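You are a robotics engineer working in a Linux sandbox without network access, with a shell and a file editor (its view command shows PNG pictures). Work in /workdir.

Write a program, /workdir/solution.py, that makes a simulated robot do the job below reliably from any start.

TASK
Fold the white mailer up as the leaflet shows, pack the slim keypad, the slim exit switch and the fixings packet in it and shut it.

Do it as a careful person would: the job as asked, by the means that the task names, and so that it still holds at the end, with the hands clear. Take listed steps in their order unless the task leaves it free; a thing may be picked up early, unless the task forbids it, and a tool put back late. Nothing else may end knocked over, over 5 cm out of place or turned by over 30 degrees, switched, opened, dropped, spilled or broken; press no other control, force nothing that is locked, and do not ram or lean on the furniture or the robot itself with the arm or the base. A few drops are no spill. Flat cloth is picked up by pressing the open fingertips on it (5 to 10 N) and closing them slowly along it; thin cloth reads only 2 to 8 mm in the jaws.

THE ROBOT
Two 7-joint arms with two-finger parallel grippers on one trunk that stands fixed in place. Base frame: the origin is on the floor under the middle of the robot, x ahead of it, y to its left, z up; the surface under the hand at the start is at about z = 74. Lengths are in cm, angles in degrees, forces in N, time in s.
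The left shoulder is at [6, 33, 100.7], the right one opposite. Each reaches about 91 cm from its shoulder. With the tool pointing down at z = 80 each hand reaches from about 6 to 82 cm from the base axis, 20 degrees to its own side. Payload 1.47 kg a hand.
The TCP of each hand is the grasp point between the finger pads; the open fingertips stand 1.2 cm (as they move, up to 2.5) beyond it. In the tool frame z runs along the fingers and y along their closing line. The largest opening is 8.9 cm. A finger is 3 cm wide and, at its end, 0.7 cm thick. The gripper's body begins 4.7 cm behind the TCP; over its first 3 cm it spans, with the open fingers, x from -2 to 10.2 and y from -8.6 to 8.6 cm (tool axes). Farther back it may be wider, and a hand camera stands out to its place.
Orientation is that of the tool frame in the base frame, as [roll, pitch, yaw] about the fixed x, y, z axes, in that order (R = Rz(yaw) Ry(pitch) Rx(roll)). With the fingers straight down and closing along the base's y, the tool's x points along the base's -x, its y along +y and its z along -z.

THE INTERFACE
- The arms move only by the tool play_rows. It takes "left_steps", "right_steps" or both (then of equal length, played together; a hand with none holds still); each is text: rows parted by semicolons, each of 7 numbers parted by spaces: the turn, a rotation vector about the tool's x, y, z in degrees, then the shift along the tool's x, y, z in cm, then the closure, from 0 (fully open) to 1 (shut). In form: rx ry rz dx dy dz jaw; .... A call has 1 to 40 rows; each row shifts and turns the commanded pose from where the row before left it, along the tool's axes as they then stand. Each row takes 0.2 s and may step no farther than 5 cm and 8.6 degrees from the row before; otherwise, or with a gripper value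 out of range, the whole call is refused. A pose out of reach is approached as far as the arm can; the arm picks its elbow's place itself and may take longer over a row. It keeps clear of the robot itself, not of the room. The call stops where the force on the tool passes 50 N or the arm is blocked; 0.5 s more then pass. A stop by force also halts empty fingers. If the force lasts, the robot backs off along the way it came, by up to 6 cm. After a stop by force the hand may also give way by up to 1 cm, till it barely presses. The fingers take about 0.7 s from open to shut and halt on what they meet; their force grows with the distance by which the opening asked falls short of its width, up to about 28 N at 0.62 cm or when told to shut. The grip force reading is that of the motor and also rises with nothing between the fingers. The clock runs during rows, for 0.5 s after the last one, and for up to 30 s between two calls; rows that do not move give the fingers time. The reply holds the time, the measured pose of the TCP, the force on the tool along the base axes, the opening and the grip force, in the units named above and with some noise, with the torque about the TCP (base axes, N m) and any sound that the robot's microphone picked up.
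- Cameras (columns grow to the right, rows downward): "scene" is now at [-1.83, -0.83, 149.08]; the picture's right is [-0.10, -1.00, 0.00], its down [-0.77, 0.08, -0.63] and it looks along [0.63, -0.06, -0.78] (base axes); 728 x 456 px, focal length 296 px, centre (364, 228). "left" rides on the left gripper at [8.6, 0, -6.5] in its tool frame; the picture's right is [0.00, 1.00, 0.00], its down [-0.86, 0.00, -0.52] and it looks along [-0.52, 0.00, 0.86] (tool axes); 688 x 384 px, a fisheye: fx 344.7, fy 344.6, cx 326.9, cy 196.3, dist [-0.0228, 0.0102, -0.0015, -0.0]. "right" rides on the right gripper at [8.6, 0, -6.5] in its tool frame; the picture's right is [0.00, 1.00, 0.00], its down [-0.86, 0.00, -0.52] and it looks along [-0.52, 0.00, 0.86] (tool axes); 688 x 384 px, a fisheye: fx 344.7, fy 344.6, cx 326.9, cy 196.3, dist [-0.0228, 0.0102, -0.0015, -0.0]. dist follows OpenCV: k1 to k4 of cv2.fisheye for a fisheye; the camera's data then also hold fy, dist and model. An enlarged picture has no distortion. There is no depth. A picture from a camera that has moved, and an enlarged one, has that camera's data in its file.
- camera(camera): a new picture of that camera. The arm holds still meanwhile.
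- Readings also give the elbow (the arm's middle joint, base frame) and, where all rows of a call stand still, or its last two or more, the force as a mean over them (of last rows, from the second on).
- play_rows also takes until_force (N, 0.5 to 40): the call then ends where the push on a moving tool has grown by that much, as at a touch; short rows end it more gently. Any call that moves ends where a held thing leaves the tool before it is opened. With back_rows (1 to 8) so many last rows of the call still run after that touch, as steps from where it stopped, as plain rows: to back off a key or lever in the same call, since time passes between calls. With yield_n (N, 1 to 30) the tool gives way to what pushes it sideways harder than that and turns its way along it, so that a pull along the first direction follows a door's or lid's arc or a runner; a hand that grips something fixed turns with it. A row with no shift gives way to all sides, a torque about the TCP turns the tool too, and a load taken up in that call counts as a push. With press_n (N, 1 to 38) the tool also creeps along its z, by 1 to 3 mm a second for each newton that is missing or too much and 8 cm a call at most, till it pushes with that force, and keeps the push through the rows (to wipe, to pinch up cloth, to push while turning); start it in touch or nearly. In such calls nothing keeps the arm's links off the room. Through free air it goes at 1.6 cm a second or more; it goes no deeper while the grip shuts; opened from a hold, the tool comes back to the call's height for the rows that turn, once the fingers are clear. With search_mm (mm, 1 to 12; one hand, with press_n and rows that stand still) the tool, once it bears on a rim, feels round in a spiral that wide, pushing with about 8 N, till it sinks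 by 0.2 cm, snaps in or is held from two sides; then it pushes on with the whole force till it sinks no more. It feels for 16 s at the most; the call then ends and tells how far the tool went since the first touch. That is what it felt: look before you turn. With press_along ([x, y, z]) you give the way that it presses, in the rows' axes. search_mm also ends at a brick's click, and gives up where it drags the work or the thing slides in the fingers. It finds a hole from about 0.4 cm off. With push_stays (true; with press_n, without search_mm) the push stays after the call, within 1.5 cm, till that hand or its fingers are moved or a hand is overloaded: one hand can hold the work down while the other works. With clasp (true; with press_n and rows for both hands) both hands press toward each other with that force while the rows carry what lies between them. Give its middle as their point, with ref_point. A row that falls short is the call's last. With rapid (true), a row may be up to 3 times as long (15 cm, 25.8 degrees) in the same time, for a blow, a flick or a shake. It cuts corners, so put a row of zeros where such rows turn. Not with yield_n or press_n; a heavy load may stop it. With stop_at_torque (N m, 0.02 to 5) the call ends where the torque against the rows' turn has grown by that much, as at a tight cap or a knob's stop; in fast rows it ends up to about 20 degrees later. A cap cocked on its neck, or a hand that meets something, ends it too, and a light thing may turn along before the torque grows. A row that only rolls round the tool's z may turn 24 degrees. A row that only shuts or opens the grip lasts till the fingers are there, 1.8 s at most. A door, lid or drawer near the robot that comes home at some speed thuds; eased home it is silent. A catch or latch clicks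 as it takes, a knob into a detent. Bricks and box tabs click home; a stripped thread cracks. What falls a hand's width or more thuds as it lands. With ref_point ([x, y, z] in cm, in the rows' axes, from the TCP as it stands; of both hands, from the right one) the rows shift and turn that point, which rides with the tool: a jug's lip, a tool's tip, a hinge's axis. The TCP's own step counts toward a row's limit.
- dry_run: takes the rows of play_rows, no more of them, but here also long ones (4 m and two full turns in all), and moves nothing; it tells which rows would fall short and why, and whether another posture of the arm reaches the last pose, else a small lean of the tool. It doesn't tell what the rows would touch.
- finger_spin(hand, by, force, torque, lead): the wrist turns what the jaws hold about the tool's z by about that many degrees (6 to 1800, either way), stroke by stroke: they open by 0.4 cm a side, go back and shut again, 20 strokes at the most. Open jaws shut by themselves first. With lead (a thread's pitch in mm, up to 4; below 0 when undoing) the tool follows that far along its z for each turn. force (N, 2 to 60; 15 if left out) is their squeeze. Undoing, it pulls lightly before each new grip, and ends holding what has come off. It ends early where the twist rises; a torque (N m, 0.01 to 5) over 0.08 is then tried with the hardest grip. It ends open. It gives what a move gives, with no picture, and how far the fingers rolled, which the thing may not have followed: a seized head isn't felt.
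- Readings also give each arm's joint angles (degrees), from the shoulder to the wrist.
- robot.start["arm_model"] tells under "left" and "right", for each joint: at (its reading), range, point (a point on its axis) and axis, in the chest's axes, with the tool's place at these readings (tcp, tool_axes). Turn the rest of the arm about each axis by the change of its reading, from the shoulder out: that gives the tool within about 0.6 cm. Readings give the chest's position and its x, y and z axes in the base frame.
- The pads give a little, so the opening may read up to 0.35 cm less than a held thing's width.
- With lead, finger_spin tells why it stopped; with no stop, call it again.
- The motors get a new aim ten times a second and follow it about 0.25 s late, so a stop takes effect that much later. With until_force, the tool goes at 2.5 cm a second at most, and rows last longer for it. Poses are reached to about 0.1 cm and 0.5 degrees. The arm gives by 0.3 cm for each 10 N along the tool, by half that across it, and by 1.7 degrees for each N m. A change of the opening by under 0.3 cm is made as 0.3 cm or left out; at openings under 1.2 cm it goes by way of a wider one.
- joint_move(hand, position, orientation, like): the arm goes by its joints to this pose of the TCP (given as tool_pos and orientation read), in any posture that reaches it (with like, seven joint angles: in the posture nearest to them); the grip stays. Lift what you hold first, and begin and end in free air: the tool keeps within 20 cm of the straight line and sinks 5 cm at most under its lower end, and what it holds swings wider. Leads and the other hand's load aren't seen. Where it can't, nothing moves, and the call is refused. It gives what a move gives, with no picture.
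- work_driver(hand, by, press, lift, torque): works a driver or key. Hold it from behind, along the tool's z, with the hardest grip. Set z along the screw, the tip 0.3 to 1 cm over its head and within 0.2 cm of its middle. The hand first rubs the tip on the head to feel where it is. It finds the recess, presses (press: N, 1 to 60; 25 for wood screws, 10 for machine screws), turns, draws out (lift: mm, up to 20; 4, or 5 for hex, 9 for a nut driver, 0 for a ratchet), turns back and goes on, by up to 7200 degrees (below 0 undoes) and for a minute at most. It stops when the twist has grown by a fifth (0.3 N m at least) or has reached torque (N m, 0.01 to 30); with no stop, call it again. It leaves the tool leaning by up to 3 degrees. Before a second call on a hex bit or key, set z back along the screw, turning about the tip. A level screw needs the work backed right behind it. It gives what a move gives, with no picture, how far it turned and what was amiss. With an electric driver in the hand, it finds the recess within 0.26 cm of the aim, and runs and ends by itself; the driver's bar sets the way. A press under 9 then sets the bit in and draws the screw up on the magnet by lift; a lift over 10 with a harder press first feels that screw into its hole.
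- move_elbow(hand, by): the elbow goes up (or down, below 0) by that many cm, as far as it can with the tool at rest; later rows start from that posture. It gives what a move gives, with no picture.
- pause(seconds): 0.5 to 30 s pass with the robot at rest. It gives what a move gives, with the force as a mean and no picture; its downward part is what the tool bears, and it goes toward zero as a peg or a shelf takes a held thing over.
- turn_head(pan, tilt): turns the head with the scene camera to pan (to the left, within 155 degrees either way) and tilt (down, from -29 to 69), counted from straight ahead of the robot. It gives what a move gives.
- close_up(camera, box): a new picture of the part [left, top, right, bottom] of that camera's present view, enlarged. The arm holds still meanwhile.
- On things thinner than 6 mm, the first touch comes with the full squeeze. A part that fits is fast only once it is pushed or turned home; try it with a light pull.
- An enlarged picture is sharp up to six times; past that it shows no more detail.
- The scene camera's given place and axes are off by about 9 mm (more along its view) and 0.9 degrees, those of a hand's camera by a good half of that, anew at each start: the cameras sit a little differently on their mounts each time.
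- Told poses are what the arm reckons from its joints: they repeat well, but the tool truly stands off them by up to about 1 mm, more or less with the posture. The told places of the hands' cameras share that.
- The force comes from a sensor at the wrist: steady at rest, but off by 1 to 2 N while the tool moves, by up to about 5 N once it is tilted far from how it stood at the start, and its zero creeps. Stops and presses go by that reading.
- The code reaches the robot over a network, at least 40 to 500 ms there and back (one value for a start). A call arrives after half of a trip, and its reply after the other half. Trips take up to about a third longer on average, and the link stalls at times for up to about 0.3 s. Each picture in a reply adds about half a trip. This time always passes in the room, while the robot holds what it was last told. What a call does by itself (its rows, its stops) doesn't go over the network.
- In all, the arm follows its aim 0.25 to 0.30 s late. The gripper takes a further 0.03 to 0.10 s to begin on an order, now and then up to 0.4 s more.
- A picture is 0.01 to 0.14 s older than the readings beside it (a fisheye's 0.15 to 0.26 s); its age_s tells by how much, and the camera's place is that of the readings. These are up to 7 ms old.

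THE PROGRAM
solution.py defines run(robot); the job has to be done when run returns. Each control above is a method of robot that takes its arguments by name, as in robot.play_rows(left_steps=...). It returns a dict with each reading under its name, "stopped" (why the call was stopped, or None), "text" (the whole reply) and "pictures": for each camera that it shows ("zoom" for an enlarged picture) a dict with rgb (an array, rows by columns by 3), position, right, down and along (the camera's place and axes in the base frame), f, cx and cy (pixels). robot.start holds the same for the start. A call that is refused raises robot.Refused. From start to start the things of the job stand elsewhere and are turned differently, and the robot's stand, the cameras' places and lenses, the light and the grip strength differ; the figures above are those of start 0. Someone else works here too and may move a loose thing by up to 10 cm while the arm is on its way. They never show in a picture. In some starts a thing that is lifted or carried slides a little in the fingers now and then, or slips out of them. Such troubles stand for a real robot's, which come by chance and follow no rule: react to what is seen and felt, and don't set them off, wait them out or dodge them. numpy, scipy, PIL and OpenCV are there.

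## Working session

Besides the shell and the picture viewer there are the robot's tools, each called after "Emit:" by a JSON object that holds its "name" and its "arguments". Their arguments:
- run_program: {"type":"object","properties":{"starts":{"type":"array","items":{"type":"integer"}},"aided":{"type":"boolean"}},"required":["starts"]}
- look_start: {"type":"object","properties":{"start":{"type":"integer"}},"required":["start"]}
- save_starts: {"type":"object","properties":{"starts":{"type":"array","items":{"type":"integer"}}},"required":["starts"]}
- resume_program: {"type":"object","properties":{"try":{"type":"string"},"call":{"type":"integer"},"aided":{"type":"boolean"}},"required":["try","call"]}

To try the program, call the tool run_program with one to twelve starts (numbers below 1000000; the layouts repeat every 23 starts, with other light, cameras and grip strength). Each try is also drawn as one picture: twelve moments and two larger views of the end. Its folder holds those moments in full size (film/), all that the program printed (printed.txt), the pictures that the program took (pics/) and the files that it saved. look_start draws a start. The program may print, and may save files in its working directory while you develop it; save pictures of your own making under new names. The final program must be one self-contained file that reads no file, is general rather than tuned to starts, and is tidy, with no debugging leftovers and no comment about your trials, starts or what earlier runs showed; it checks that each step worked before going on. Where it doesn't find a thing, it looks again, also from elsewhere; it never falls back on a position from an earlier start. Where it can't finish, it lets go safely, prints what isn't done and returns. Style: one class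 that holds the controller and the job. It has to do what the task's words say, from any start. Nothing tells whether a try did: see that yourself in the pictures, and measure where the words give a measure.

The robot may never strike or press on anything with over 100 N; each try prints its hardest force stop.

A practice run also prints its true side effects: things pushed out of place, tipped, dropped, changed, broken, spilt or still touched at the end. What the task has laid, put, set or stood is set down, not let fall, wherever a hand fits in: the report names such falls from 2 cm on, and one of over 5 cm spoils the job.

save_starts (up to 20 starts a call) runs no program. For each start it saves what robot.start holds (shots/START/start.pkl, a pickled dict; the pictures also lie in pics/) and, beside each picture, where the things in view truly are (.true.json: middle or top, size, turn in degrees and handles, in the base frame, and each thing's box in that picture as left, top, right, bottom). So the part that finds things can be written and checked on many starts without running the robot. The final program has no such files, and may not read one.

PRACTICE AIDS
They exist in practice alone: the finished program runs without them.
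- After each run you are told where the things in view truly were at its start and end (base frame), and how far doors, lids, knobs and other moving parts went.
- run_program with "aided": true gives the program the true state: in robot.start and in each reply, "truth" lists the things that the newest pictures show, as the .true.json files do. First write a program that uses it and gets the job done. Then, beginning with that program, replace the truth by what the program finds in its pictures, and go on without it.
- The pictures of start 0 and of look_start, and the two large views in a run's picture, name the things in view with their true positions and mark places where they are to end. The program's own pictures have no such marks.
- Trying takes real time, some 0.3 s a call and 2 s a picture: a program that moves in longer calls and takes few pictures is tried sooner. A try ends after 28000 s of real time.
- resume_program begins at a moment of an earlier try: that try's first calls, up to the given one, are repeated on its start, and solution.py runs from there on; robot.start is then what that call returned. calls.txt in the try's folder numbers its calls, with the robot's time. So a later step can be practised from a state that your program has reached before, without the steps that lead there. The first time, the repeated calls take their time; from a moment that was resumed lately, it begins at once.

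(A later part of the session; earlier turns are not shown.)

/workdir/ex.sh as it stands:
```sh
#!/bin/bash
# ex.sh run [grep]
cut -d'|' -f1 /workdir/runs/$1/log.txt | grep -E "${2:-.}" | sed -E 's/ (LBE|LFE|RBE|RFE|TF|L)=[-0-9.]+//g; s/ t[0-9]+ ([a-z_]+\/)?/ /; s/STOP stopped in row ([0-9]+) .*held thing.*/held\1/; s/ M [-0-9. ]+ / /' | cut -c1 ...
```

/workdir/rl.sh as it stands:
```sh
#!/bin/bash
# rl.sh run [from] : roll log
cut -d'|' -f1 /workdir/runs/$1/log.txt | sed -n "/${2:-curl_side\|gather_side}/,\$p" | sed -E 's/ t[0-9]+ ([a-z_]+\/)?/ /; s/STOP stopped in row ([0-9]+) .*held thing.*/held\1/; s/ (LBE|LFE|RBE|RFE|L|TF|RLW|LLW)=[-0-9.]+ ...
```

```bash
cd /workdir && ./ex.sh 058_start40 'STEP|raise_front|hold_side|raise_back:.*' | head -40; echo; ./rl.sh 058_start40 'STEP rolling the right' | head -60
```

```text
STEP laying out the blank @ 4
STEP raising the back wall @ 96
   SEE raise_back:814 measure  err u 0.11 v -0.14 yaw 0.1
112 raise_back:815 R[5.1 26.1 0.9] F[-0.1 -0.4 -0.2] w8.88 g0 
116 raise_back:819 R[5.3 19.9 3.4] F[-0.9 5.0 0.0] w8.88 g0 
117 raise_back:820 R[5.2 24.2 3.3] F[-0.5 3.4 0.9] w0.31 g25 
   SEE raise_back:824 measure  err u 0.10 v -0.13 yaw 0.4
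125 raise_back:825 R[5.4 -6.1 16.7] F[-5.2 0.6 2.1] w0.31 g25 BW=128 LOW=-4 
126 raise_back:825 R[5.5 -8.2 14.3] F[-7.7 2.7 0.7] w0.31 g26 LIW=2 LOW=-5 
128 raise_back:828 R[5.4 7.5 21.4] F[-2.0 0.3 6.0] w0.31 g25 BW=84 
129 raise_back:829 R[5.5 7.6 26.3] F[-0.1 0.0 -0.5] w5.04 g0 BW=80 
133 raise_back:831 R[24.0 -4.0 14.1] F[-0.5 0.2 -0.2] w7.03 g0 
STEP raising the front wall @ 133
   SEE raise_front:844 measure  err u 0.12 v -0.08 yaw 0.4
140 raise_front:845 L[-1.8 -14.1 0.5] F[-0.1 0.0 0.3] w0.00 g23 BW=79 
141 raise_front:847 L[-1.8 -14.0 -4.2] F[0.1 -0.0 0.3] w0.00 g23 BW=79 
142 raise_front:848 L[-2.7 -5.2 3.7] F[0.2 -1.7 4.8] w0.00 g23 BW=79 FW=126 
143 wait:340 L[-2.7 -5.2 3.7] F[0.5 -1.3 4.1] w0.00 g23 R[6.4 2.0 0.3] F[2.5 -7.6 35.6] w9.00 g3 BW=79 FW=127 
144 raise_front:850 L[-2.2 -11.3 3.1] F[0.0 0.2 0.4] w0.00 g23 BW=79 FW=75 
145 raise_front:851 L[-19.8 -3.9 10.0] F[0.0 0.3 0.3] w0.00 g23 BW=79 FW=75 
   SEE raise_front/sees:543 measure  err u 0.04 v -0.07 yaw 0.2
STEP folding the left back ear @ 146
STEP folding the left front ear @ 164
STEP folding the right back ear @ 174
STEP folding the right front ear @ 192
STEP raising the right side @ 202
STEP rolling the right side in @ 217
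221 pinch:746 L[-9.8 -0.1 4.5] F[-0.2 0.2 0.5] w4.51 g0 BW=76 FW=72 RIW=16 RWT=4 
222 pinch:748 L[-10.0 -0.0 1.4] F[-0.2 0.2 0.4] w0.29 g25 BW=76 FW=72 RIW=16 RWT=4 
223 touch:411 L[-9.9 -0.0 1.3] F[-0.5 0.0 1.1] w0.29 g25 BW=76 FW=72 RIW=16 RWT=4 
224 press:418 L[-9.8 -0.1 0.3] F[-5.7 -4.2 24.6] w0.31 g26 BW=87 FW=83 RIW=16 RWT=4 
270 pinch:746 L[-9.9 -0.2 4.5] F[0.2 0.4 0.4] w4.49 g0 BW=79 FW=75 
271 pinch:748 L[-10.0 -0.1 1.4] F[0.9 0.7 2.3] w0.31 g26 BW=78 FW=75 
272 touch:411 L[-9.9 -0.1 1.4] F[0.0 0.2 0.6] w0.31 g25 BW=80 FW=76 
273 press:418 L[-9.9 -0.2 0.3] F[-6.5 -4.8 24.4] w0.31 g25 FW=86 
299 pinch:746 L[-9.8 -0.1 4.4] F[-0.4 0.1 0.8] w4.51 g0 BW=79 FW=75 
300 pinch:748 L[-10.1 -0.0 1.4] F[0.3 0.2 0.7] w0.31 g24 BW=79 FW=75 
301 touch:411 L[-9.9 -0.2 1.4] F[-0.4 0.0 0.8] w0.31 g25 BW=79 FW=75 
302 press:418 L[-9.8 -0.2 0.3] F[-8.4 -5.1 24.9] w0.31 g25 FW=86 
326 pinch:746 L[-9.9 -0.1 4.6] F[-0.1 0.2 0.8] w4.51 g0 BW=78 FW=75 

STEP rolling the right side in @ 217
218 back_off:781 L[-8.6 1.8 3.0] F[-0.2 0.3 0.6] w7.03 g0 BW=76 FW=72 RIW=16 RWT=4 held6
219 back_off:781 L[-8.2 2.1 10.0] F[-0.1 0.2 0.7] w7.03 g0 BW=76 FW=72 RIW=16 RWT=4 
220 transfer:435 L[-9.8 -0.3 8.6] F[-0.3 0.2 0.5] w4.51 g0 BW=76 FW=72 RIW=16 RWT=4 
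221 pinch:746 L[-9.8 -0.1 4.5] F[-0.2 0.2 0.5] w4.51 g0 BW=76 FW=72 RIW=16 RWT=4 
222 pinch:748 L[-10.0 -0.0 1.4] F[-0.2 0.2 0.4] w0.29 g25 BW=76 FW=72 RIW=16 RWT=4 
223 touch:411 L[-9.9 -0.0 1.3] F[-0.5 0.0 1.1] w0.29 g25 BW=76 FW=72 RIW=16 RWT=4 
224 press:418 L[-9.8 -0.1 0.3] F[-5.7 -4.2 24.6] w0.31 g26 BW=87 FW=83 RIW=16 RWT=4 
225 roll_side:955 R[26.0 -0.2 6.5] F[-0.6 -0.8 0.4] w0.00 g20 BW=87 FW=83 RIW=16 RWT=4 
   SEE roll_side:956 measure  err u 0.12 v -0.11 yaw 0.3
   SEE roll_side:957 anchor  err u 0.21 v -0.11 yaw 0.3
227 curl_side:919 R[17.2 -0.1 6.5] F[-0.4 -0.8 0.3] w0.00 g20 RIW=16 ROW=44 RWT=4 
228 curl_side:920 R[11.4 -0.0 7.7] F[0.5 -0.9 0.2] w0.00 g20 RIW=16 ROW=82 RWT=5 
229 curl_side:921 R[8.9 -0.0 6.5] F[1.2 -2.2 11.8] w0.00 g22 RIW=26 RWT=70 
230 press:418 R[8.9 -0.0 6.5] F[-0.1 -1.2 10.4] w0.00 g22 RIW=26 RWT=70 
231 curl_side:924 R[9.3 -0.0 7.0] F[-0.9 1.0 2.9] w0.00 g20 RIW=23 ROW=87 RWT=59 
232 slacken:760 L[-9.7 -0.0 0.1] F[-4.7 -3.9 25.2] w1.32 g3 RIW=23 ROW=87 RWT=59 
233 curl_side:926 R[8.9 -0.0 6.5] F[-0.2 -0.5 13.2] w0.00 g22 RIW=26 RWT=69 
234 press:418 R[8.8 -0.0 6.5] F[-0.0 -0.8 13.7] w0.00 g21 RIW=26 RWT=70 
235 wait:340 L[-9.6 -0.0 0.1] F[-4.2 -3.2 24.9] w1.32 g3 R[8.8 -0.0 6.4] F[-0.8 -0.4 11.8] w0.00 g20 RIW=26 RWT=73 
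236 curl_side:929 R[9.7 -0.1 6.9] F[0.0 0.7 1.3] w6.05 g1 RIW=25 RWT=64 
237 curl_side:931 R[9.4 -0.1 5.1] F[-0.8 0.2 3.7] w6.12 g1 RIW=51 RWT=64 
238 roll_side:959 R[8.5 -0.1 0.9] F[-1.9 -0.8 -0.1] w4.27 g0 BW=82 RWT=57 
239 roll_side:961 R[9.8 -0.0 1.2] F[-6.1 0.8 -0.1] w1.39 g6 BW=82 LOW=3 RIW=116 RWT=59 
240 roll_side:965 R[10.0 0.0 1.1] F[-1.2 0.8 -1.6] w0.96 g3 BW=82 RIW=119 RWT=60 held7
241 press:418 R[9.9 0.1 0.2] F[6.7 -7.4 32.8] w1.03 g9 BW=82 RIW=119 RWT=61 
242 roll_side:967 R[9.6 0.2 0.2] F[-1.4 0.3 19.1] w1.68 g4 BW=82 RIW=114 RWT=61 
243 roll_side:965 R[10.0 -0.4 0.7] F[-1.3 1.6 -1.5] w0.96 g8 BW=83 RIW=118 RWT=61 held2
244 roll_side:965 R[9.9 -0.4 1.6] F[-4.0 -1.7 -4.7] w1.03 g16 BW=83 LOW=3 RIW=118 RWT=61 
245 press:418 R[10.0 -0.3 0.3] F[10.7 -11.1 32.1] w0.91 g14 BW=83 RIW=118 RWT=62 
246 roll_side:967 R[9.6 -0.2 0.2] F[2.1 -2.4 17.4] w1.68 g9 FW=83 RIW=115 RWT=62 
247 roll_side:965 R[9.9 -0.6 1.6] F[-0.7 0.4 -2.1] w0.91 g18 BW=83 RIW=118 RWT=62 held2
248 roll_side:965 R[9.9 -0.6 2.3] F[-4.2 -1.7 -5.8] w1.01 g19 BW=83 LOW=3 RIW=118 RWT=62 
249 press:418 R[10.0 -0.2 0.3] F[10.1 -9.1 33.0] w0.91 g15 BW=83 RIW=117 RWT=63 
250 roll_side:967 R[9.7 -0.1 0.1] F[1.1 2.4 15.1] w1.75 g9 FW=83 RIW=116 RWT=63 
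251 roll_side:970 R[9.8 -0.7 6.9] F[-0.8 -3.7 10.4] w0.00 g22 RIW=72 ROW=54 RWT=41 
252 touch:411 R[9.8 -0.7 6.9] F[-0.3 0.1 2.4] w0.00 g21 RIW=72 ROW=53 RWT=41 
253 press:418 R[9.8 -0.7 6.8] F[-0.9 -2.1 11.1] w0.00 g20 RIW=72 ROW=53 RWT=41 
254 press:418 R[9.5 -0.7 6.7] F[-2.2 -6.7 25.5] w0.00 g22 RIW=73 ROW=56 RWT=41 
255 roll_side:974 R[24.3 -0.5 13.0] F[-0.2 0.1 -0.5] w4.01 g0 BW=81 FW=76 RWT=41 
RETREAT Setback('the tabs have not clicked home')
256 back_off:781 R[24.1 -0.2 23.2] F[-0.3 0.0 -0.2] w4.49 g0 BW=80 FW=76 
257 back_off:781 L[-10.2 -0.2 8.9] F[-0.2 0.5 0.5] w4.44 g0 BW=79 FW=75 
260 transfer:435 R[26.6 -1.6 26.0] F[-0.4 0.0 -0.1] w8.88 g0 BW=79 FW=75 RIW=70 RWT=41 
262 transfer:435 L[-41.4 2.3 25.9] F[-0.1 0.6 0.4] w8.88 g0 BW=79 RIW=70 ROW=52 RWT=41 
264 transfer:435 R[44.6 -1.9 26.0] F[-0.3 0.0 -0.1] w8.88 g0 RIW=70 ROW=52 RWT=41 
265 transfer:435 L[-59.3 3.9 26.0] F[0.0 0.4 0.4] w8.88 g0 RIW=70 ROW=52 RWT=41 
266 transfer:435 L[-59.3 3.9 26.0] F[0.0 0.6 0.5] w8.88 g0 R[44.6 -1.5 25.9] F[-0.3 0.1 0.0] w8.88 g0 RIW=70 ROW=52 RWT=41 
   SEE find_again:1110 measure  err u 0.09 v -0.08 yaw 0.8
269 transfer:435 L[-9.9 -0.2 8.6] F[0.1 0.4 0.5] w4.49 g0 BW=79 FW=75 RIW=70 
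270 pinch:746 L[-9.9 -0.2 4.5] F[0.2 0.4 0.4] w4.49 g0 BW=79 FW=75 
271 pinch:748 L[-10.0 -0.1 1.4] F[0.9 0.7 2.3] w0.31 g26 BW=78 FW=75 
272 touch:411 L[-9.9 -0.1 1.4] F[0.0 0.2 0.6] w0.31 g25 BW=80 FW=76 
273 press:418 L[-9.9 -0.2 0.3] F[-6.5 -4.8 24.4] w0.31 g25 FW=86 
274 roll_side:955 R[26.0 -0.1 6.6] F[-0.8 -1.0 0.6] w0.00 g22 FW=86 ROW=51 RWT=41 
   SEE roll_side:956 measure  err u 0.12 v -0.07 yaw 0.4
   SEE roll_side:957 anchor  err u 0.16 v -0.07 yaw 0.4
276 slacken:760 L[-9.8 -0.2 0.1] F[-4.2 -3.7 21.9] w1.44 g2 BW=81 FW=76 ROW=51 RWT=41 
277 gather_side:940 R[17.0 -0.0 5.0] F[-0.5 -0.5 0.4] w8.88 g0 FW=75 RIW=70 ROW=51 RWT=41 
278 gather_side:941 R[10.0 -0.0 6.2] F[0.8 -0.1 0.0] w1.87 g1 RIW=67 RWT=40 
```

```bash
cd /workdir && cut -d'|' -f1 runs/058_start37/log.txt | cut -c1-190 | head -70; ls runs/058_start37
```

```text
1 t3 settle_posture/transfer:435 L[-28.8 -25.6 26.0] F[-0.1 -0.0 0.2] w8.88 g0 M 55.3 -2.8 -114.5  
2 t7 settle_posture:445 L[-27.8 -22.9 25.8] F[-0.0 0.1 0.0] w8.88 g0 M 55.3 -2.8 -114.5  
3 t9 settle_posture/transfer:435 R[33.1 2.6 26.0] F[-0.1 0.0 -0.1] w8.88 g0 M 55.3 -2.8 -114.5  
4 t10 settle_posture:445 R[30.4 3.6 25.8] F[0.0 0.2 0.0] w8.88 g0 M 55.3 -2.8 -114.5  
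STEP laying out the blank @ 4
5 t13 aside/transfer:435 L[-45.9 -31.7 25.9] F[-0.1 0.3 0.1] w8.88 g0 R[49.2 10.5 25.9] F[-0.2 0.1 0.0] w8.88 g0 M 55.3 -2.8 -114.0  
   SEE prepare/clear_table:634 survey bench [ 43.2  -7.  -90. ]  err u 0.01 v 0.38 yaw -0.1
7 t17 aside/transfer:435 L[-45.9 -31.6 26.1] F[-0.1 0.3 0.0] w8.88 g0 R[49.2 10.6 26.0] F[-0.1 0.3 0.0] w8.88 g0 M 55.3 -2.8 -114.0  
9 t20 pick/transfer:435 R[35.8 5.7 9.0] F[-0.2 0.4 0.1] w7.16 g0 M 55.3 -2.8 -114.0  
10 t22 hand_picture/wait:340 L[-45.9 -31.6 26.1] F[0.0 0.2 0.0] w8.88 g0 R[35.8 5.7 9.0] F[-0.1 0.2 0.1] w7.16 g0 M 55.3 -2.8 -114.0  
12 t24 clear_table/pick:603 R[35.7 5.6 3.6] F[-0.1 0.3 0.1] w7.16 g0 M 55.3 -2.8 -114.0  
13 t26 clear_table/pick:604 R[35.7 5.9 1.0] F[-0.0 0.1 0.1] w7.16 g0 M 55.3 -2.8 -114.0  
14 t27 clear_table/pick:606 R[35.7 5.7 0.4] F[-0.2 0.5 0.1] w4.20 g19 M 55.3 -2.8 -114.0  
15 t28 clear_table/pick:610 R[35.7 5.7 3.5] F[-0.1 0.3 -0.9] w4.20 g19 M 55.3 -2.8 -114.0  
16 t30 prepare/clear_table:649 R[34.0 15.9 3.5] F[-0.2 0.2 -1.0] w4.20 g19 M 55.3 -2.8 -114.0  
17 t32 clear_table/set_down:615 R[34.0 15.8 1.1] F[-0.1 0.2 -0.8] w4.20 g19 M 55.3 -2.8 -114.0  
18 t34 set_down/touch:411 R[34.0 15.8 0.4] F[-0.2 0.1 0.2] w4.20 g19 M 55.3 -2.8 -114.0  
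19 t36 set_down/let_go:622 R[34.1 15.8 3.8] F[0.1 0.2 -0.1] w6.24 g0 M 55.3 -2.8 -114.0  
20 t39 aside/transfer:435 L[-45.9 -31.7 25.9] F[-0.1 0.2 0.1] w8.88 g0 R[49.1 10.6 26.1] F[-0.2 0.2 -0.1] w8.88 g0 M 55.3 -2.8 -114.0  
   SEE prepare/clear_table:634 survey bench [ 43.2  -7.  -90. ]  err u -0.01 v 0.31 yaw -0.2
22 t43 aside/transfer:435 L[-45.9 -31.7 26.0] F[0.1 0.1 0.1] w8.88 g0 R[49.1 10.6 26.1] F[-0.1 0.2 -0.1] w8.88 g0 M 55.3 -2.8 -114.0  
24 t48 draw_near/transfer:435 R[4.1 36.4 4.0] F[-0.4 0.2 0.1] w1.52 g0 M 55.3 -2.8 -114.0  
25 t50 draw_near/touch:411 R[4.1 36.4 2.6] F[-0.3 0.4 0.9] w1.52 g0 M 55.3 -2.8 -114.0  
   JUMP white mailer [55.3, -2.8, 74.1] -> [52.4, -0.2, 74.2] yaw -117.0 tilt 0
   JUMP fixings packet [87.2, -21.6, 74.8] -> [77.5, -21.5, 74.8] yaw 126.0 tilt 0
26 t54 pick/draw_near:573 R[7.5 31.5 2.6] F[-1.5 1.9 5.9] w1.48 g0 M 52.4 -0.2 -117.0  
27 t55 pick/draw_near:574 R[7.7 31.5 6.0] F[-0.1 0.0 -0.3] w1.52 g0 M 52.4 -0.2 -117.0  
28 t57 draw_near/transfer:435 R[7.5 31.2 4.1] F[-0.4 0.3 0.0] w1.52 g0 M 52.4 -0.2 -117.0  
29 t59 draw_near/touch:411 R[7.5 31.1 2.6] F[-0.4 0.7 0.5] w1.52 g0 M 52.4 -0.2 -117.0  
   JUMP white mailer [52.4, -0.2, 74.1] -> [48.5, 5.0, 74.1] yaw -130.0 tilt 0
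   JUMP fixings packet [77.5, -21.5, 74.8] -> [67.7, -21.6, 74.8] yaw 125.0 tilt 0
30 t63 pick/draw_near:573 R[8.3 30.8 2.6] F[-1.7 1.2 5.0] w1.48 g0 M 48.5 5.0 -129.7  
31 t64 pick/draw_near:574 R[8.4 30.7 6.2] F[-0.3 0.1 0.5] w1.52 g0 M 48.5 5.0 -129.7  
32 t70 pick/transfer:435 R[8.4 30.7 9.1] F[0.0 0.1 0.2] w7.68 g0 M 48.5 5.0 -129.7  
33 t72 hand_picture/wait:340 L[-33.9 -32.7 26.1] F[-0.1 0.1 0.1] w8.88 g0 R[8.4 30.7 9.1] F[0.0 0.3 0.2] w7.68 g0 M 48.5 5.0 -129.7  
35 t76 pick/transfer:435 R[7.0 31.8 9.0] F[-0.1 0.0 0.0] w7.68 g0 M 48.5 5.0 -129.7  
36 t78 hand_picture/wait:340 L[-33.9 -32.7 26.1] F[-0.1 0.2 0.2] w8.88 g0 R[7.0 31.8 9.0] F[-0.2 0.1 -0.1] w7.68 g0 M 48.5 5.0 -129.7  
38 t79 clear_table/pick:603 R[6.4 32.3 3.6] F[-0.1 0.2 0.0] w7.68 g0 M 48.5 5.0 -129.7  
39 t81 clear_table/pick:604 R[6.3 32.3 1.8] F[0.3 -0.2 1.0] w7.72 g0 M 48.5 5.0 -129.7  
RETREAT Setback('the fingers came down on the fixings packet')
40 t84 retreat/back_off:781 R[6.2 31.0 11.8] F[0.0 0.1 -0.1] w7.68 g0 M 48.5 5.0 -129.7  
41 t86 retreat/back_off:781 L[-33.9 -32.7 36.1] F[-0.1 0.2 0.1] w8.88 g0 M 48.5 5.0 -129.7  
42 t88 retreat/rise:1101 R[6.0 31.1 26.0] F[-0.1 0.2 0.1] w7.68 g0 M 48.5 5.0 -130.0  
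43 t89 retreat/rise:1101 L[-33.7 -32.9 36.1] F[-0.0 0.4 0.0] w8.88 g0 M 48.5 5.0 -130.0  
44 t92 settle_posture/transfer:435 R[32.8 21.7 26.0] F[0.0 0.3 0.3] w8.88 g0 M 48.5 5.0 -130.0  
45 t93 retreat/settle_posture:445 R[29.9 21.8 25.8] F[-0.4 -0.0 0.1] w8.88 g0 M 48.5 5.0 -130.0  
46 t96 settle_posture/transfer:435 L[-19.4 -21.9 26.0] F[-0.1 0.2 0.3] w8.88 g0 M 48.5 5.0 -129.7  
47 t97 retreat/settle_posture:445 L[-19.2 -19.2 25.8] F[0.0 0.3 0.1] w8.88 g0 M 48.5 5.0 -129.7  
48 t100 aside/transfer:435 R[45.9 34.0 26.0] F[0.0 0.1 0.1] w8.88 g0 M 48.5 5.0 -130.0  
49 t103 aside/transfer:435 L[-33.8 -32.9 26.0] F[-0.1 0.3 0.1] w8.88 g0 M 48.5 5.0 -130.0  
50 t104 find_again:1106 L[-33.8 -32.9 26.0] F[-0.1 0.2 0.1] w8.88 g0 R[45.9 34.0 26.0] F[0.0 0.3 0.2] w8.88 g0 M 48.5 5.0 -130.0  
52 t106 aside/transfer:435 L[-33.8 -32.9 26.0] F[-0.1 0.2 0.1] w8.88 g0 R[45.9 34.0 26.0] F[0.0 0.3 0.2] w8.88 g0 M 48.5 5.0 -130.0  
   SEE prepare/clear_table:634 survey bench [ 43.55  -7.   -90.  ]  err u -0.25 v 0.19 yaw 0.6
54 t110 aside/transfer:435 L[-33.8 -32.8 26.0] F[-0.1 0.3 0.1] w8.88 g0 R[45.9 34.0 25.9] F[0.2 0.3 0.2] w8.88 g0 M 48.5 5.0 -130.0  
56 t116 pick/transfer:435 R[7.9 30.8 9.0] F[0.2 0.3 0.1] w7.68 g0 M 48.5 5.0 -129.7  
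57 t118 hand_picture/wait:340 L[-33.9 -32.6 26.0] F[-0.1 0.4 0.2] w8.88 g0 R[7.9 30.8 9.1] F[0.2 0.1 0.1] w7.68 g0 M 48.5 5.0 -129.7  
59 t122 pick/transfer:435 R[7.1 31.9 8.9] F[0.0 0.3 0.2] w7.68 g0 M 48.5 5.0 -129.7  
60 t124 hand_picture/wait:340 L[-33.9 -32.6 26.0] F[-0.1 0.3 0.0] w8.88 g0 R[7.1 31.9 9.0] F[0.0 0.3 0.2] w7.68 g0 M 48.5 5.0 -129.7  
62 t125 clear_table/pick:603 R[6.5 32.3 3.6] F[0.1 0.2 0.1] w7.68 g0 M 48.5 5.0 -129.7  
63 t127 clear_table/pick:604 R[6.3 32.3 1.8] F[0.6 0.0 1.3] w7.72 g1 M 48.5 5.0 -129.7  
RETREAT Setback('the fingers came down on the fixings packet')
64 t130 retreat/back_off:781 R[6.1 31.2 11.7] F[0.1 0.2 -0.1] w7.68 g0 M 48.5 5.0 -129.7  
65 t132 retreat/back_off:781 L[-33.9 -32.6 36.1] F[-0.6 -0.1 0.4] w8.88 g0 M 48.5 5.0 -129.7  
66 t134 retreat/rise:1101 R[6.0 31.2 26.0] F[0.0 0.4 0.1] w7.68 g0 M 48.5 5.0 -130.0  
67 t135 retreat/rise:1101 L[-33.8 -32.8 36.0] F[-0.2 0.4 -0.2] w8.88 g0 M 48.5 5.0 -130.0  
68 t138 settle_posture/transfer:435 R[32.7 21.6 26.0] F[0.1 0.3 0.3] w8.88 g0 M 48.5 5.0 -130.0  
69 t139 retreat/settle_posture:445 R[29.9 21.8 25.8] F[-0.1 0.0 0.3] w8.88 g0 M 48.5 5.0 -130.0  
70 t142 settle_posture/transfer:435 L[-19.5 -22.0 26.0] F[-0.1 0.1 0.1] w8.88 g0 M 48.5 5.0 -129.7  
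71 t142 retreat/settle_posture:445 L[-19.2 -19.1 25.8] F[0.4 0.3 -0.1] w8.88 g0 M 48.5 5.0 -129.7  
72 t145 aside/transfer:435 R[45.9 34.0 26.0] F[-0.1 0.3 0.3] w8.88 g0 M 48.5 5.0 -130.0  
calls.txt
film
film.png
log.txt
pics
pics.pkl
printed.txt
solution.py
states.pkl
```

View /workdir/runs/058_start37/film.png

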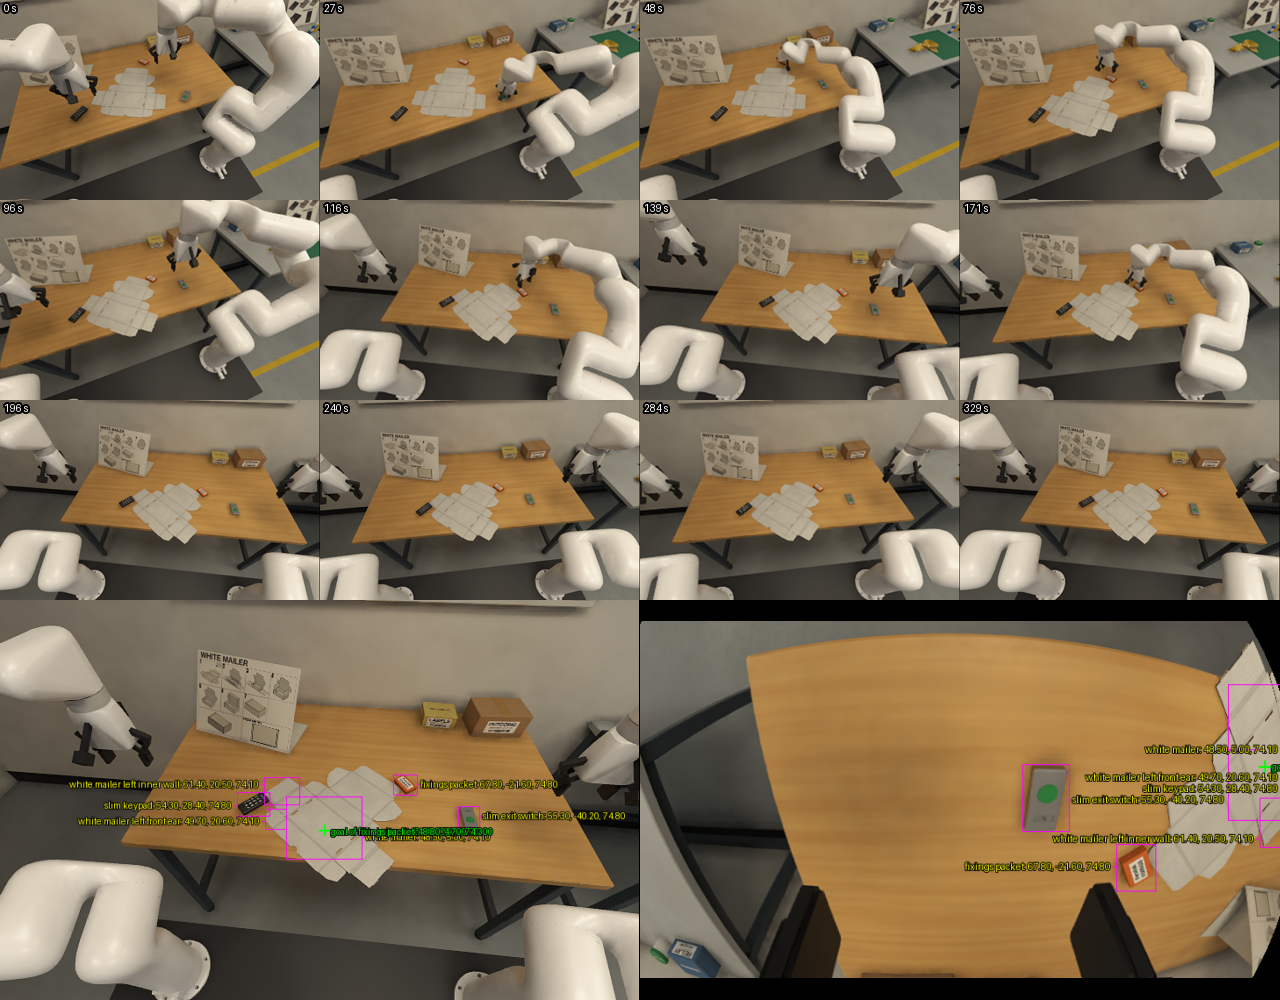

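```bash
cd /workdir && cat t_grasp.py; cat showm.py; ls shots; ls shots/14 shots/14/pics
```

```text
import json,glob,numpy as np
from prog import *
J=MailerJob.__new__(MailerJob)
for st in range(23):
    T=json.load(open(glob.glob(f'shots/{st}/pics/*scene*.true.json')[0]))
    T=T if isinstance(T,list) else T.get('things',T)
    out=[]
    for t in T:
        for n in ITEMS:
            if t['name'].endswith(n):
                p=np.array(t['centre'][:2]); h='left' if p[1]>-2 else 'right'
                try: g=J.plan_grasp(h,p,t['yaw']+90,ITEMS[n][0]); g='%4.0f %2d %3d sk%3.0f'%(wrap(g[0]),g[1],g[2],(g[0]-t['yaw']-90+90)%180-90)
                except Setback: g='NONE'
                out.append('%s %s(%3.0f,%3.0f) d%2.0f %s'%(n[:3],h[0],*p,np.linalg.norm(p-(6,-33*SIDE[h])),g))
    print(st,' | '.join(out))
import pickle,sys,numpy as np,cv2
from prog import *
def draw(p,w=620):
    n,where,pic,true,pose,fixes,edges=p
    im=np.ascontiguousarray(pic['rgb'].copy())
    for ps,col in ((true,(0,255,0)),(pose,(255,0,0))):
        if ps is None: continue
        for x,y in project(pic,placed(edges[:,0],ps),fixes['scene']): cv2.circle(im,(int(round(x)),int(round(y))),1,col,-1)
    cv2.putText(im,'%d %s'%(n,where[:12]),(5,18),0,0.6,(255,255,0),1)
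    return cv2.resize(im,(w,int(w*im.shape[0]/im.shape[1])),interpolation=cv2.INTER_AREA)
if __name__=='__main__':
    P=pickle.load(open(f'runs/{sys.argv[1]}/pics.pkl','rb'))
    ims=[draw(p) for p in P if p[0] in map(int,sys.argv[2:])]
    h=max(i.shape[0] for i in ims); ims=[np.pad(i,((0,h-i.shape[0]),(0,0),(0,0))) for i in ims]
    if len(ims)%2: ims.append(ims[0]*0)
    cv2.imwrite('pics/s.png',np.vstack([np.hstack(ims[i:i+2]) for i in range(0,len(ims),2)])[...,::-1])
0
1
10
11
12
13
14
15
16
17
18
19
2
20
21
22
3
4
5
6
7
8
9
shots/14:
pics
start.pkl

shots/14/pics:
000_left.json
000_left.png
000_left.true.json
000_right.json
000_right.png
000_right.true.json
000_scene.json
000_scene.png
000_scene.true.json
```

```bash
cd /workdir && for r in 058_start25 058_start27 058_start28 058_start42 057_start27 056_start27; do echo "## $r"; ./rl.sh $r 'STEP rolling the right' | grep -vE 'SEE|back_off|transfer|pinch' | head -17 | cut -c1-140; done
```

```text
## 058_start25
STEP rolling the right side in @ 306
312 touch:411 L[-9.9 -0.4 1.4] F[0.1 0.3 0.3] w0.27 g25 BW=75 FW=75 RIW=15 RWT=5 
313 press:418 L[-10.0 -0.3 0.3] F[-2.5 -4.3 25.3] w0.27 g25 BW=86 FW=87 RIW=15 RWT=5 
314 roll_side:955 R[25.9 -0.2 6.5] F[-0.1 0.6 -0.2] w0.00 g22 BW=86 FW=87 RIW=15 RWT=5 
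316 curl_side:919 R[17.0 -0.2 6.5] F[-0.1 0.5 -0.2] w0.00 g22 RIW=15 ROW=44 RWT=5 
317 curl_side:920 R[11.1 -0.2 7.7] F[1.1 1.1 0.6] w0.00 g22 RIW=15 ROW=83 RWT=6 
318 curl_side:921 R[8.7 -0.2 6.4] F[2.1 -0.0 6.5] w0.00 g22 RIW=23 RWT=77 
319 press:418 R[8.6 -0.2 6.0] F[0.3 1.2 6.9] w0.00 g22 RIW=22 RWT=96 
320 wait:340 L[-10.1 -0.4 0.3] F[-2.4 -3.7 25.0] w0.27 g24 R[8.6 -0.2 5.9] F[-0.4 -0.4 7.0] w0.00 g23 RIW=22 RWT=98 
321 curl_side:929 R[9.5 -0.3 7.1] F[0.0 0.0 0.7] w6.04 g0 RIW=18 ROW=79 RWT=76 
322 curl_side:931 R[9.1 -0.3 5.3] F[-1.1 -0.3 5.9] w6.16 g1 RIW=37 ROW=80 RWT=77 
323 roll_side:959 R[8.5 -0.3 0.8] F[-0.5 0.0 0.7] w4.26 g0 FW=87 RIW=51 RWT=97 
324 roll_side:961 R[9.8 -0.3 1.2] F[0.0 1.2 -0.3] w1.44 g4 RIW=104 RWT=71 
325 roll_side:965 R[10.0 -0.3 1.1] F[2.5 0.6 2.5] w0.95 g11 RIW=109 RWT=71 
326 press:418 R[10.0 -0.1 0.3] F[12.0 -6.7 32.3] w0.91 g16 FW=87 RIW=100 RWT=80 heard: click, click 
327 roll_side:967 R[9.7 -0.2 0.1] F[1.0 1.5 16.0] w1.63 g4 FW=87 RIW=99 RWT=80 
328 roll_side:970 R[10.1 -0.5 6.5] F[0.4 0.2 0.2] w0.00 g20 RIW=99 RWT=80 
## 058_start27
STEP rolling the right side in @ 228
234 touch:411 L[-10.0 -0.0 1.4] F[-0.2 -0.5 0.3] w0.28 g25 BW=75 FW=75 RIW=9 RWT=11 
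235 press:418 L[-10.0 -0.0 0.3] F[-2.7 -4.6 25.2] w0.28 g25 BW=86 FW=86 RIW=9 RWT=11 
236 roll_side:955 R[25.9 -0.0 6.4] F[0.5 -0.2 -0.4] w0.97 g3 BW=87 FW=87 RIW=9 RWT=11 
238 curl_side:919 R[17.0 -0.1 6.5] F[0.5 -0.2 -0.2] w0.00 g23 RIW=9 ROW=45 RWT=11 
239 curl_side:920 R[11.1 -0.1 7.7] F[1.3 0.1 0.0] w0.00 g23 RIW=9 ROW=84 RWT=12 
240 curl_side:921 R[8.7 0.1 6.3] F[1.8 -0.4 7.0] w0.00 g22 RIW=15 RWT=84 
241 press:418 R[8.7 0.0 6.0] F[1.1 -0.3 8.9] w0.00 g22 RIW=15 RWT=99 
242 wait:340 L[-10.0 -0.0 0.3] F[-2.8 -4.5 26.7] w0.28 g25 R[8.7 -0.1 6.0] F[1.0 -0.3 8.8] w0.00 g23 RIW=15 RWT=99 
243 curl_side:929 R[9.5 -0.3 7.0] F[0.3 -0.4 1.2] w6.05 g0 RIW=12 ROW=83 RWT=80 
244 curl_side:931 R[9.3 -0.1 5.2] F[-0.3 -1.6 4.8] w6.12 g1 RIW=28 ROW=83 RWT=85 
245 roll_side:959 R[8.4 -0.2 0.9] F[-1.5 -1.9 0.6] w4.37 g1 FW=87 RIW=46 RWT=98 
246 roll_side:961 R[9.7 -0.1 1.2] F[-2.5 0.6 1.8] w1.77 g12 RIW=96 RWT=76 
247 roll_side:965 R[10.0 -0.2 1.0] F[0.5 -1.4 0.4] w0.97 g1 RIW=99 RWT=81 heard: click, click held7
248 press:418 R[10.0 -0.2 0.3] F[5.0 -2.5 6.1] w0.92 g4 FW=87 RIW=98 RWT=82 held4
249 press:418 R[9.9 -0.2 0.2] F[10.6 -10.4 32.6] w1.15 g10 FW=87 RIW=98 RWT=82 
250 roll_side:967 R[9.6 -0.2 0.1] F[1.5 -4.6 17.1] w1.79 g6 FW=87 RIW=97 RWT=83 
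## 058_start28
STEP rolling the right side in @ 235
241 touch:411 L[-9.9 -0.1 0.3] F[0.2 -0.0 0.2] w0.28 g21 BW=87 FW=87 RIW=8 RWT=13 
242 press:418 L[-10.0 -0.1 0.2] F[-7.9 -6.5 25.9] w0.28 g21 BW=87 RIW=8 RWT=13 
243 roll_side:955 R[25.9 -0.2 6.5] F[-0.1 -0.3 0.0] w0.00 g19 BW=87 RIW=8 RWT=13 
245 curl_side:919 R[17.0 -0.0 6.4] F[0.3 -0.2 0.0] w0.00 g19 RIW=8 ROW=44 RWT=13 
246 curl_side:920 R[11.4 -0.1 7.7] F[1.4 0.4 0.3] w0.00 g19 RIW=8 ROW=82 RWT=14 
247 curl_side:921 R[8.7 0.0 6.3] F[1.4 -0.2 6.8] w0.00 g20 RIW=13 RWT=86 
248 press:418 R[8.7 0.0 6.0] F[1.5 -1.1 8.4] w0.00 g18 RIW=13 RWT=99 
249 wait:340 L[-9.8 -0.0 0.2] F[-5.2 -4.2 27.0] w0.32 g22 R[8.7 0.0 6.0] F[1.1 -0.6 7.9] w0.00 g19 RIW=13 RWT=99 
250 curl_side:929 R[9.6 -0.1 7.0] F[0.1 0.5 1.1] w6.05 g0 RIW=10 ROW=85 RWT=79 
251 curl_side:931 R[9.4 -0.2 5.1] F[0.1 -1.0 4.3] w6.09 g1 RIW=22 ROW=85 
252 roll_side:959 R[8.4 -0.1 1.0] F[-0.6 -0.5 1.7] w4.23 g1 BW=87 RIW=48 RWT=98 
253 roll_side:961 R[9.7 -0.2 1.1] F[-3.3 0.8 -0.3] w1.61 g9 RIW=100 RWT=73 
254 roll_side:965 R[10.0 -0.1 1.1] F[-0.2 0.3 0.5] w0.94 g6 RIW=108 RWT=72 
255 press:418 R[9.8 -0.0 0.2] F[8.0 -7.6 31.9] w1.23 g11 RIW=99 RWT=81 heard: click, click 
256 roll_side:967 R[9.7 -0.1 0.1] F[-0.4 -0.9 16.8] w1.68 g5 RIW=99 RWT=81 
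257 roll_side:970 R[10.1 -0.2 6.5] F[0.9 0.1 2.1] w0.00 g20 RIW=98 RWT=81 
## 058_start42
STEP rolling the right side in @ 241
247 touch:411 L[-9.9 -0.1 1.3] F[0.2 -0.9 -0.1] w0.29 g19 BW=76 FW=73 RIW=15 RWT=6 
248 press:418 L[-9.8 -0.1 0.3] F[-6.8 -7.8 27.6] w0.31 g19 BW=86 FW=83 RIW=15 RWT=6 
249 roll_side:955 R[25.9 -0.4 6.5] F[0.6 0.2 0.3] w0.00 g18 BW=86 FW=83 RIW=15 RWT=6 
251 curl_side:919 R[17.0 -0.2 6.5] F[0.4 0.2 0.4] w0.00 g18 RIW=15 ROW=44 RWT=6 
252 curl_side:920 R[11.4 -0.1 7.6] F[1.0 0.2 0.1] w0.00 g18 RIW=15 ROW=82 RWT=6 
253 curl_side:921 R[8.7 -0.1 6.4] F[0.9 0.0 7.7] w0.00 g18 RIW=22 RWT=77 
254 press:418 R[8.7 -0.1 6.3] F[0.5 -0.8 10.3] w0.00 g18 RIW=22 RWT=82 
255 wait:340 L[-9.9 -0.0 0.3] F[-4.3 -4.1 23.5] w0.31 g19 R[8.7 -0.1 6.2] F[-0.1 -0.2 8.2] w0.00 g18 RIW=22 RWT=86 
256 curl_side:929 R[9.6 -0.2 7.0] F[0.4 0.6 0.7] w6.03 g0 RIW=19 ROW=87 RWT=70 
257 curl_side:931 R[9.5 -0.1 5.1] F[-0.1 0.4 1.4] w6.03 g0 RIW=26 
258 roll_side:959 R[8.5 -0.1 1.1] F[-1.1 0.8 0.8] w4.24 g1 FW=84 RIW=58 
259 roll_side:961 R[9.7 -0.1 1.0] F[-2.6 0.5 -0.5] w1.48 g5 RIW=103 RWT=71 
260 roll_side:965 R[10.0 -0.0 1.2] F[-0.3 1.6 1.6] w0.96 g6 RIW=109 RWT=71 
261 press:418 R[9.9 -0.0 0.2] F[5.5 -5.3 30.7] w1.25 g10 FW=84 RIW=100 RWT=80 heard: click, click 
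262 roll_side:967 R[9.8 0.0 0.0] F[-3.0 0.9 14.8] w1.72 g5 BW=86 RIW=100 RWT=80 
263 roll_side:970 R[10.3 -0.2 6.5] F[-0.4 0.7 -0.2] w0.00 g17 RIW=99 RWT=80 
## 057_start27
STEP rolling the right side in @ 220
225 touch:411 L[-10.0 0.1 1.4] F[0.0 -0.3 0.0] w0.32 g25 BW=76.5 FW=80.5 RIW=6.2 RWT=13.3 
226 press:418 L[-9.9 0.2 0.3] F[-7.1 -8.0 26.6] w0.32 g25 BW=87.7 FW=91.9 RIW=6.1 RWT=13.3 
227 roll_side:931 R[26.0 -0.0 6.5] F[0.3 -0.1 0.0] w0.00 g23 BW=87.7 FW=91.9 RIW=6.1 RWT=13.3 
229 curl_side:895 R[17.1 0.1 6.5] F[0.4 -0.2 0.0] w0.00 g23 RIW=6.1 ROW=44.8 RWT=13.3 
230 curl_side:896 R[11.3 -0.0 7.7] F[1.4 -0.6 -0.2] w0.00 g23 RIW=6.1 ROW=82.6 RWT=14.0 
231 curl_side:897 R[8.8 0.2 6.6] F[4.3 -3.1 12.6] w0.00 g22 RIW=20.7 ROW=90.1 RWT=70.8 
232 press:418 R[8.8 0.2 6.6] F[4.9 -2.4 11.4] w0.00 g22 RIW=20.1 ROW=89.8 RWT=72.8 
233 curl_side:900 R[9.0 -0.0 7.1] F[0.4 0.5 2.7] w0.00 g23 RIW=12.7 ROW=88.6 RWT=62.6 
234 curl_side:902 R[8.7 -0.1 6.5] F[4.8 -2.3 14.0] w0.00 g22 RIW=18.3 ROW=89.4 RWT=74.7 
235 press:418 R[8.7 -0.0 6.5] F[4.8 -2.5 14.1] w0.00 g21 RIW=18.3 ROW=89.4 RWT=74.7 
236 wait:340 L[-10.0 0.2 0.3] F[-6.0 -5.8 25.2] w0.32 g25 R[8.7 -0.0 6.5] F[4.9 -2.2 14.1] w0.00 g22 RIW=18.3 ROW=89.3 RWT=74.7 
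237 curl_side:905 R[9.3 -0.1 6.9] F[-0.3 -0.0 2.2] w6.05 g1 RIW=15.5 ROW=89.6 RWT=71.5 
238 curl_side:907 R[9.4 -0.0 5.1] F[0.2 -1.5 3.3] w6.05 g0 RIW=37.1 ROW=88.6 RWT=77.6 
239 roll_side:935 R[8.4 -0.0 1.0] F[-0.5 -0.4 0.9] w4.28 g0 FW=91.3 RIW=64.8 ROW=88.8 RWT=81.7 
240 roll_side:937 R[9.6 -0.1 1.1] F[-2.5 -0.3 -0.7] w1.73 g11 RIW=97.5 ROW=89.3 RWT=74.3 
241 roll_side:941 R[10.0 -0.1 1.1] F[-2.0 -0.0 -0.6] w1.08 g4 RIW=109.4 ROW=89.9 RWT=69.3 held6
## 056_start27
STEP rolling the right side in @ 220
225 touch:411 L[-10.0 0.1 1.4] F[0.0 -0.3 0.0] w0.32 g25 BW=76.5 FW=80.5 RIW=6.2 RWT=13.3 
226 press:418 L[-9.9 0.2 0.3] F[-6.6 -7.4 24.8] w0.32 g25 BW=87.7 FW=91.9 RIW=6.1 RWT=13.3 
227 roll_side:928 R[26.0 -0.1 6.5] F[0.2 -0.1 -0.2] w0.00 g23 BW=87.7 FW=92.0 RIW=6.1 RWT=13.3 
229 curl_side:895 R[17.1 -0.0 6.5] F[0.5 -0.2 0.0] w0.00 g23 RIW=6.1 ROW=44.5 RWT=13.3 
230 curl_side:896 R[11.4 0.1 7.7] F[1.3 -0.2 -0.4] w0.00 g23 RIW=6.1 ROW=82.4 RWT=14.0 
231 curl_side:897 R[8.8 0.1 6.6] F[5.0 -2.4 12.8] w0.00 g22 RIW=21.4 ROW=90.1 RWT=71.0 
232 press:418 R[8.7 0.1 6.5] F[4.4 -2.3 11.6] w0.00 g22 RIW=20.6 ROW=89.7 RWT=72.7 
233 curl_side:900 R[9.0 0.0 7.1] F[0.3 0.6 2.8] w0.00 g23 RIW=13.1 ROW=88.3 RWT=63.3 
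234 curl_side:902 R[8.8 0.0 6.5] F[4.2 -0.5 13.2] w0.00 g22 RIW=18.7 ROW=89.5 RWT=74.3 
235 press:418 R[8.8 0.0 6.5] F[4.8 -0.9 13.6] w0.00 g22 RIW=18.6 ROW=89.4 RWT=74.4 
236 wait:340 L[-10.0 0.2 0.3] F[-6.4 -6.3 25.8] w0.32 g25 R[8.8 0.0 6.5] F[4.7 -0.9 13.4] w0.00 g22 RIW=18.6 ROW=89.4 RWT=74.4 
237 curl_side:905 R[9.3 -0.1 6.8] F[-0.4 -1.4 2.4] w6.05 g1 RIW=16.0 ROW=89.6 RWT=71.5 
238 curl_side:907 R[9.4 -0.1 5.1] F[0.0 -2.0 4.0] w6.05 g1 RIW=35.3 ROW=88.4 RWT=78.0 
239 roll_side:932 R[8.5 0.0 0.9] F[-1.3 -0.7 0.8] w4.28 g0 FW=91.3 RIW=65.9 ROW=88.5 RWT=81.1 
240 roll_side:934 R[9.6 0.0 1.1] F[-2.6 -0.0 -0.9] w1.68 g11 RIW=98.2 ROW=89.3 RWT=73.8 
241 roll_side:938 R[10.0 0.0 1.1] F[-0.2 0.2 -0.1] w0.97 g2 RIW=110.7 ROW=90.0 RWT=69.3 held7
```

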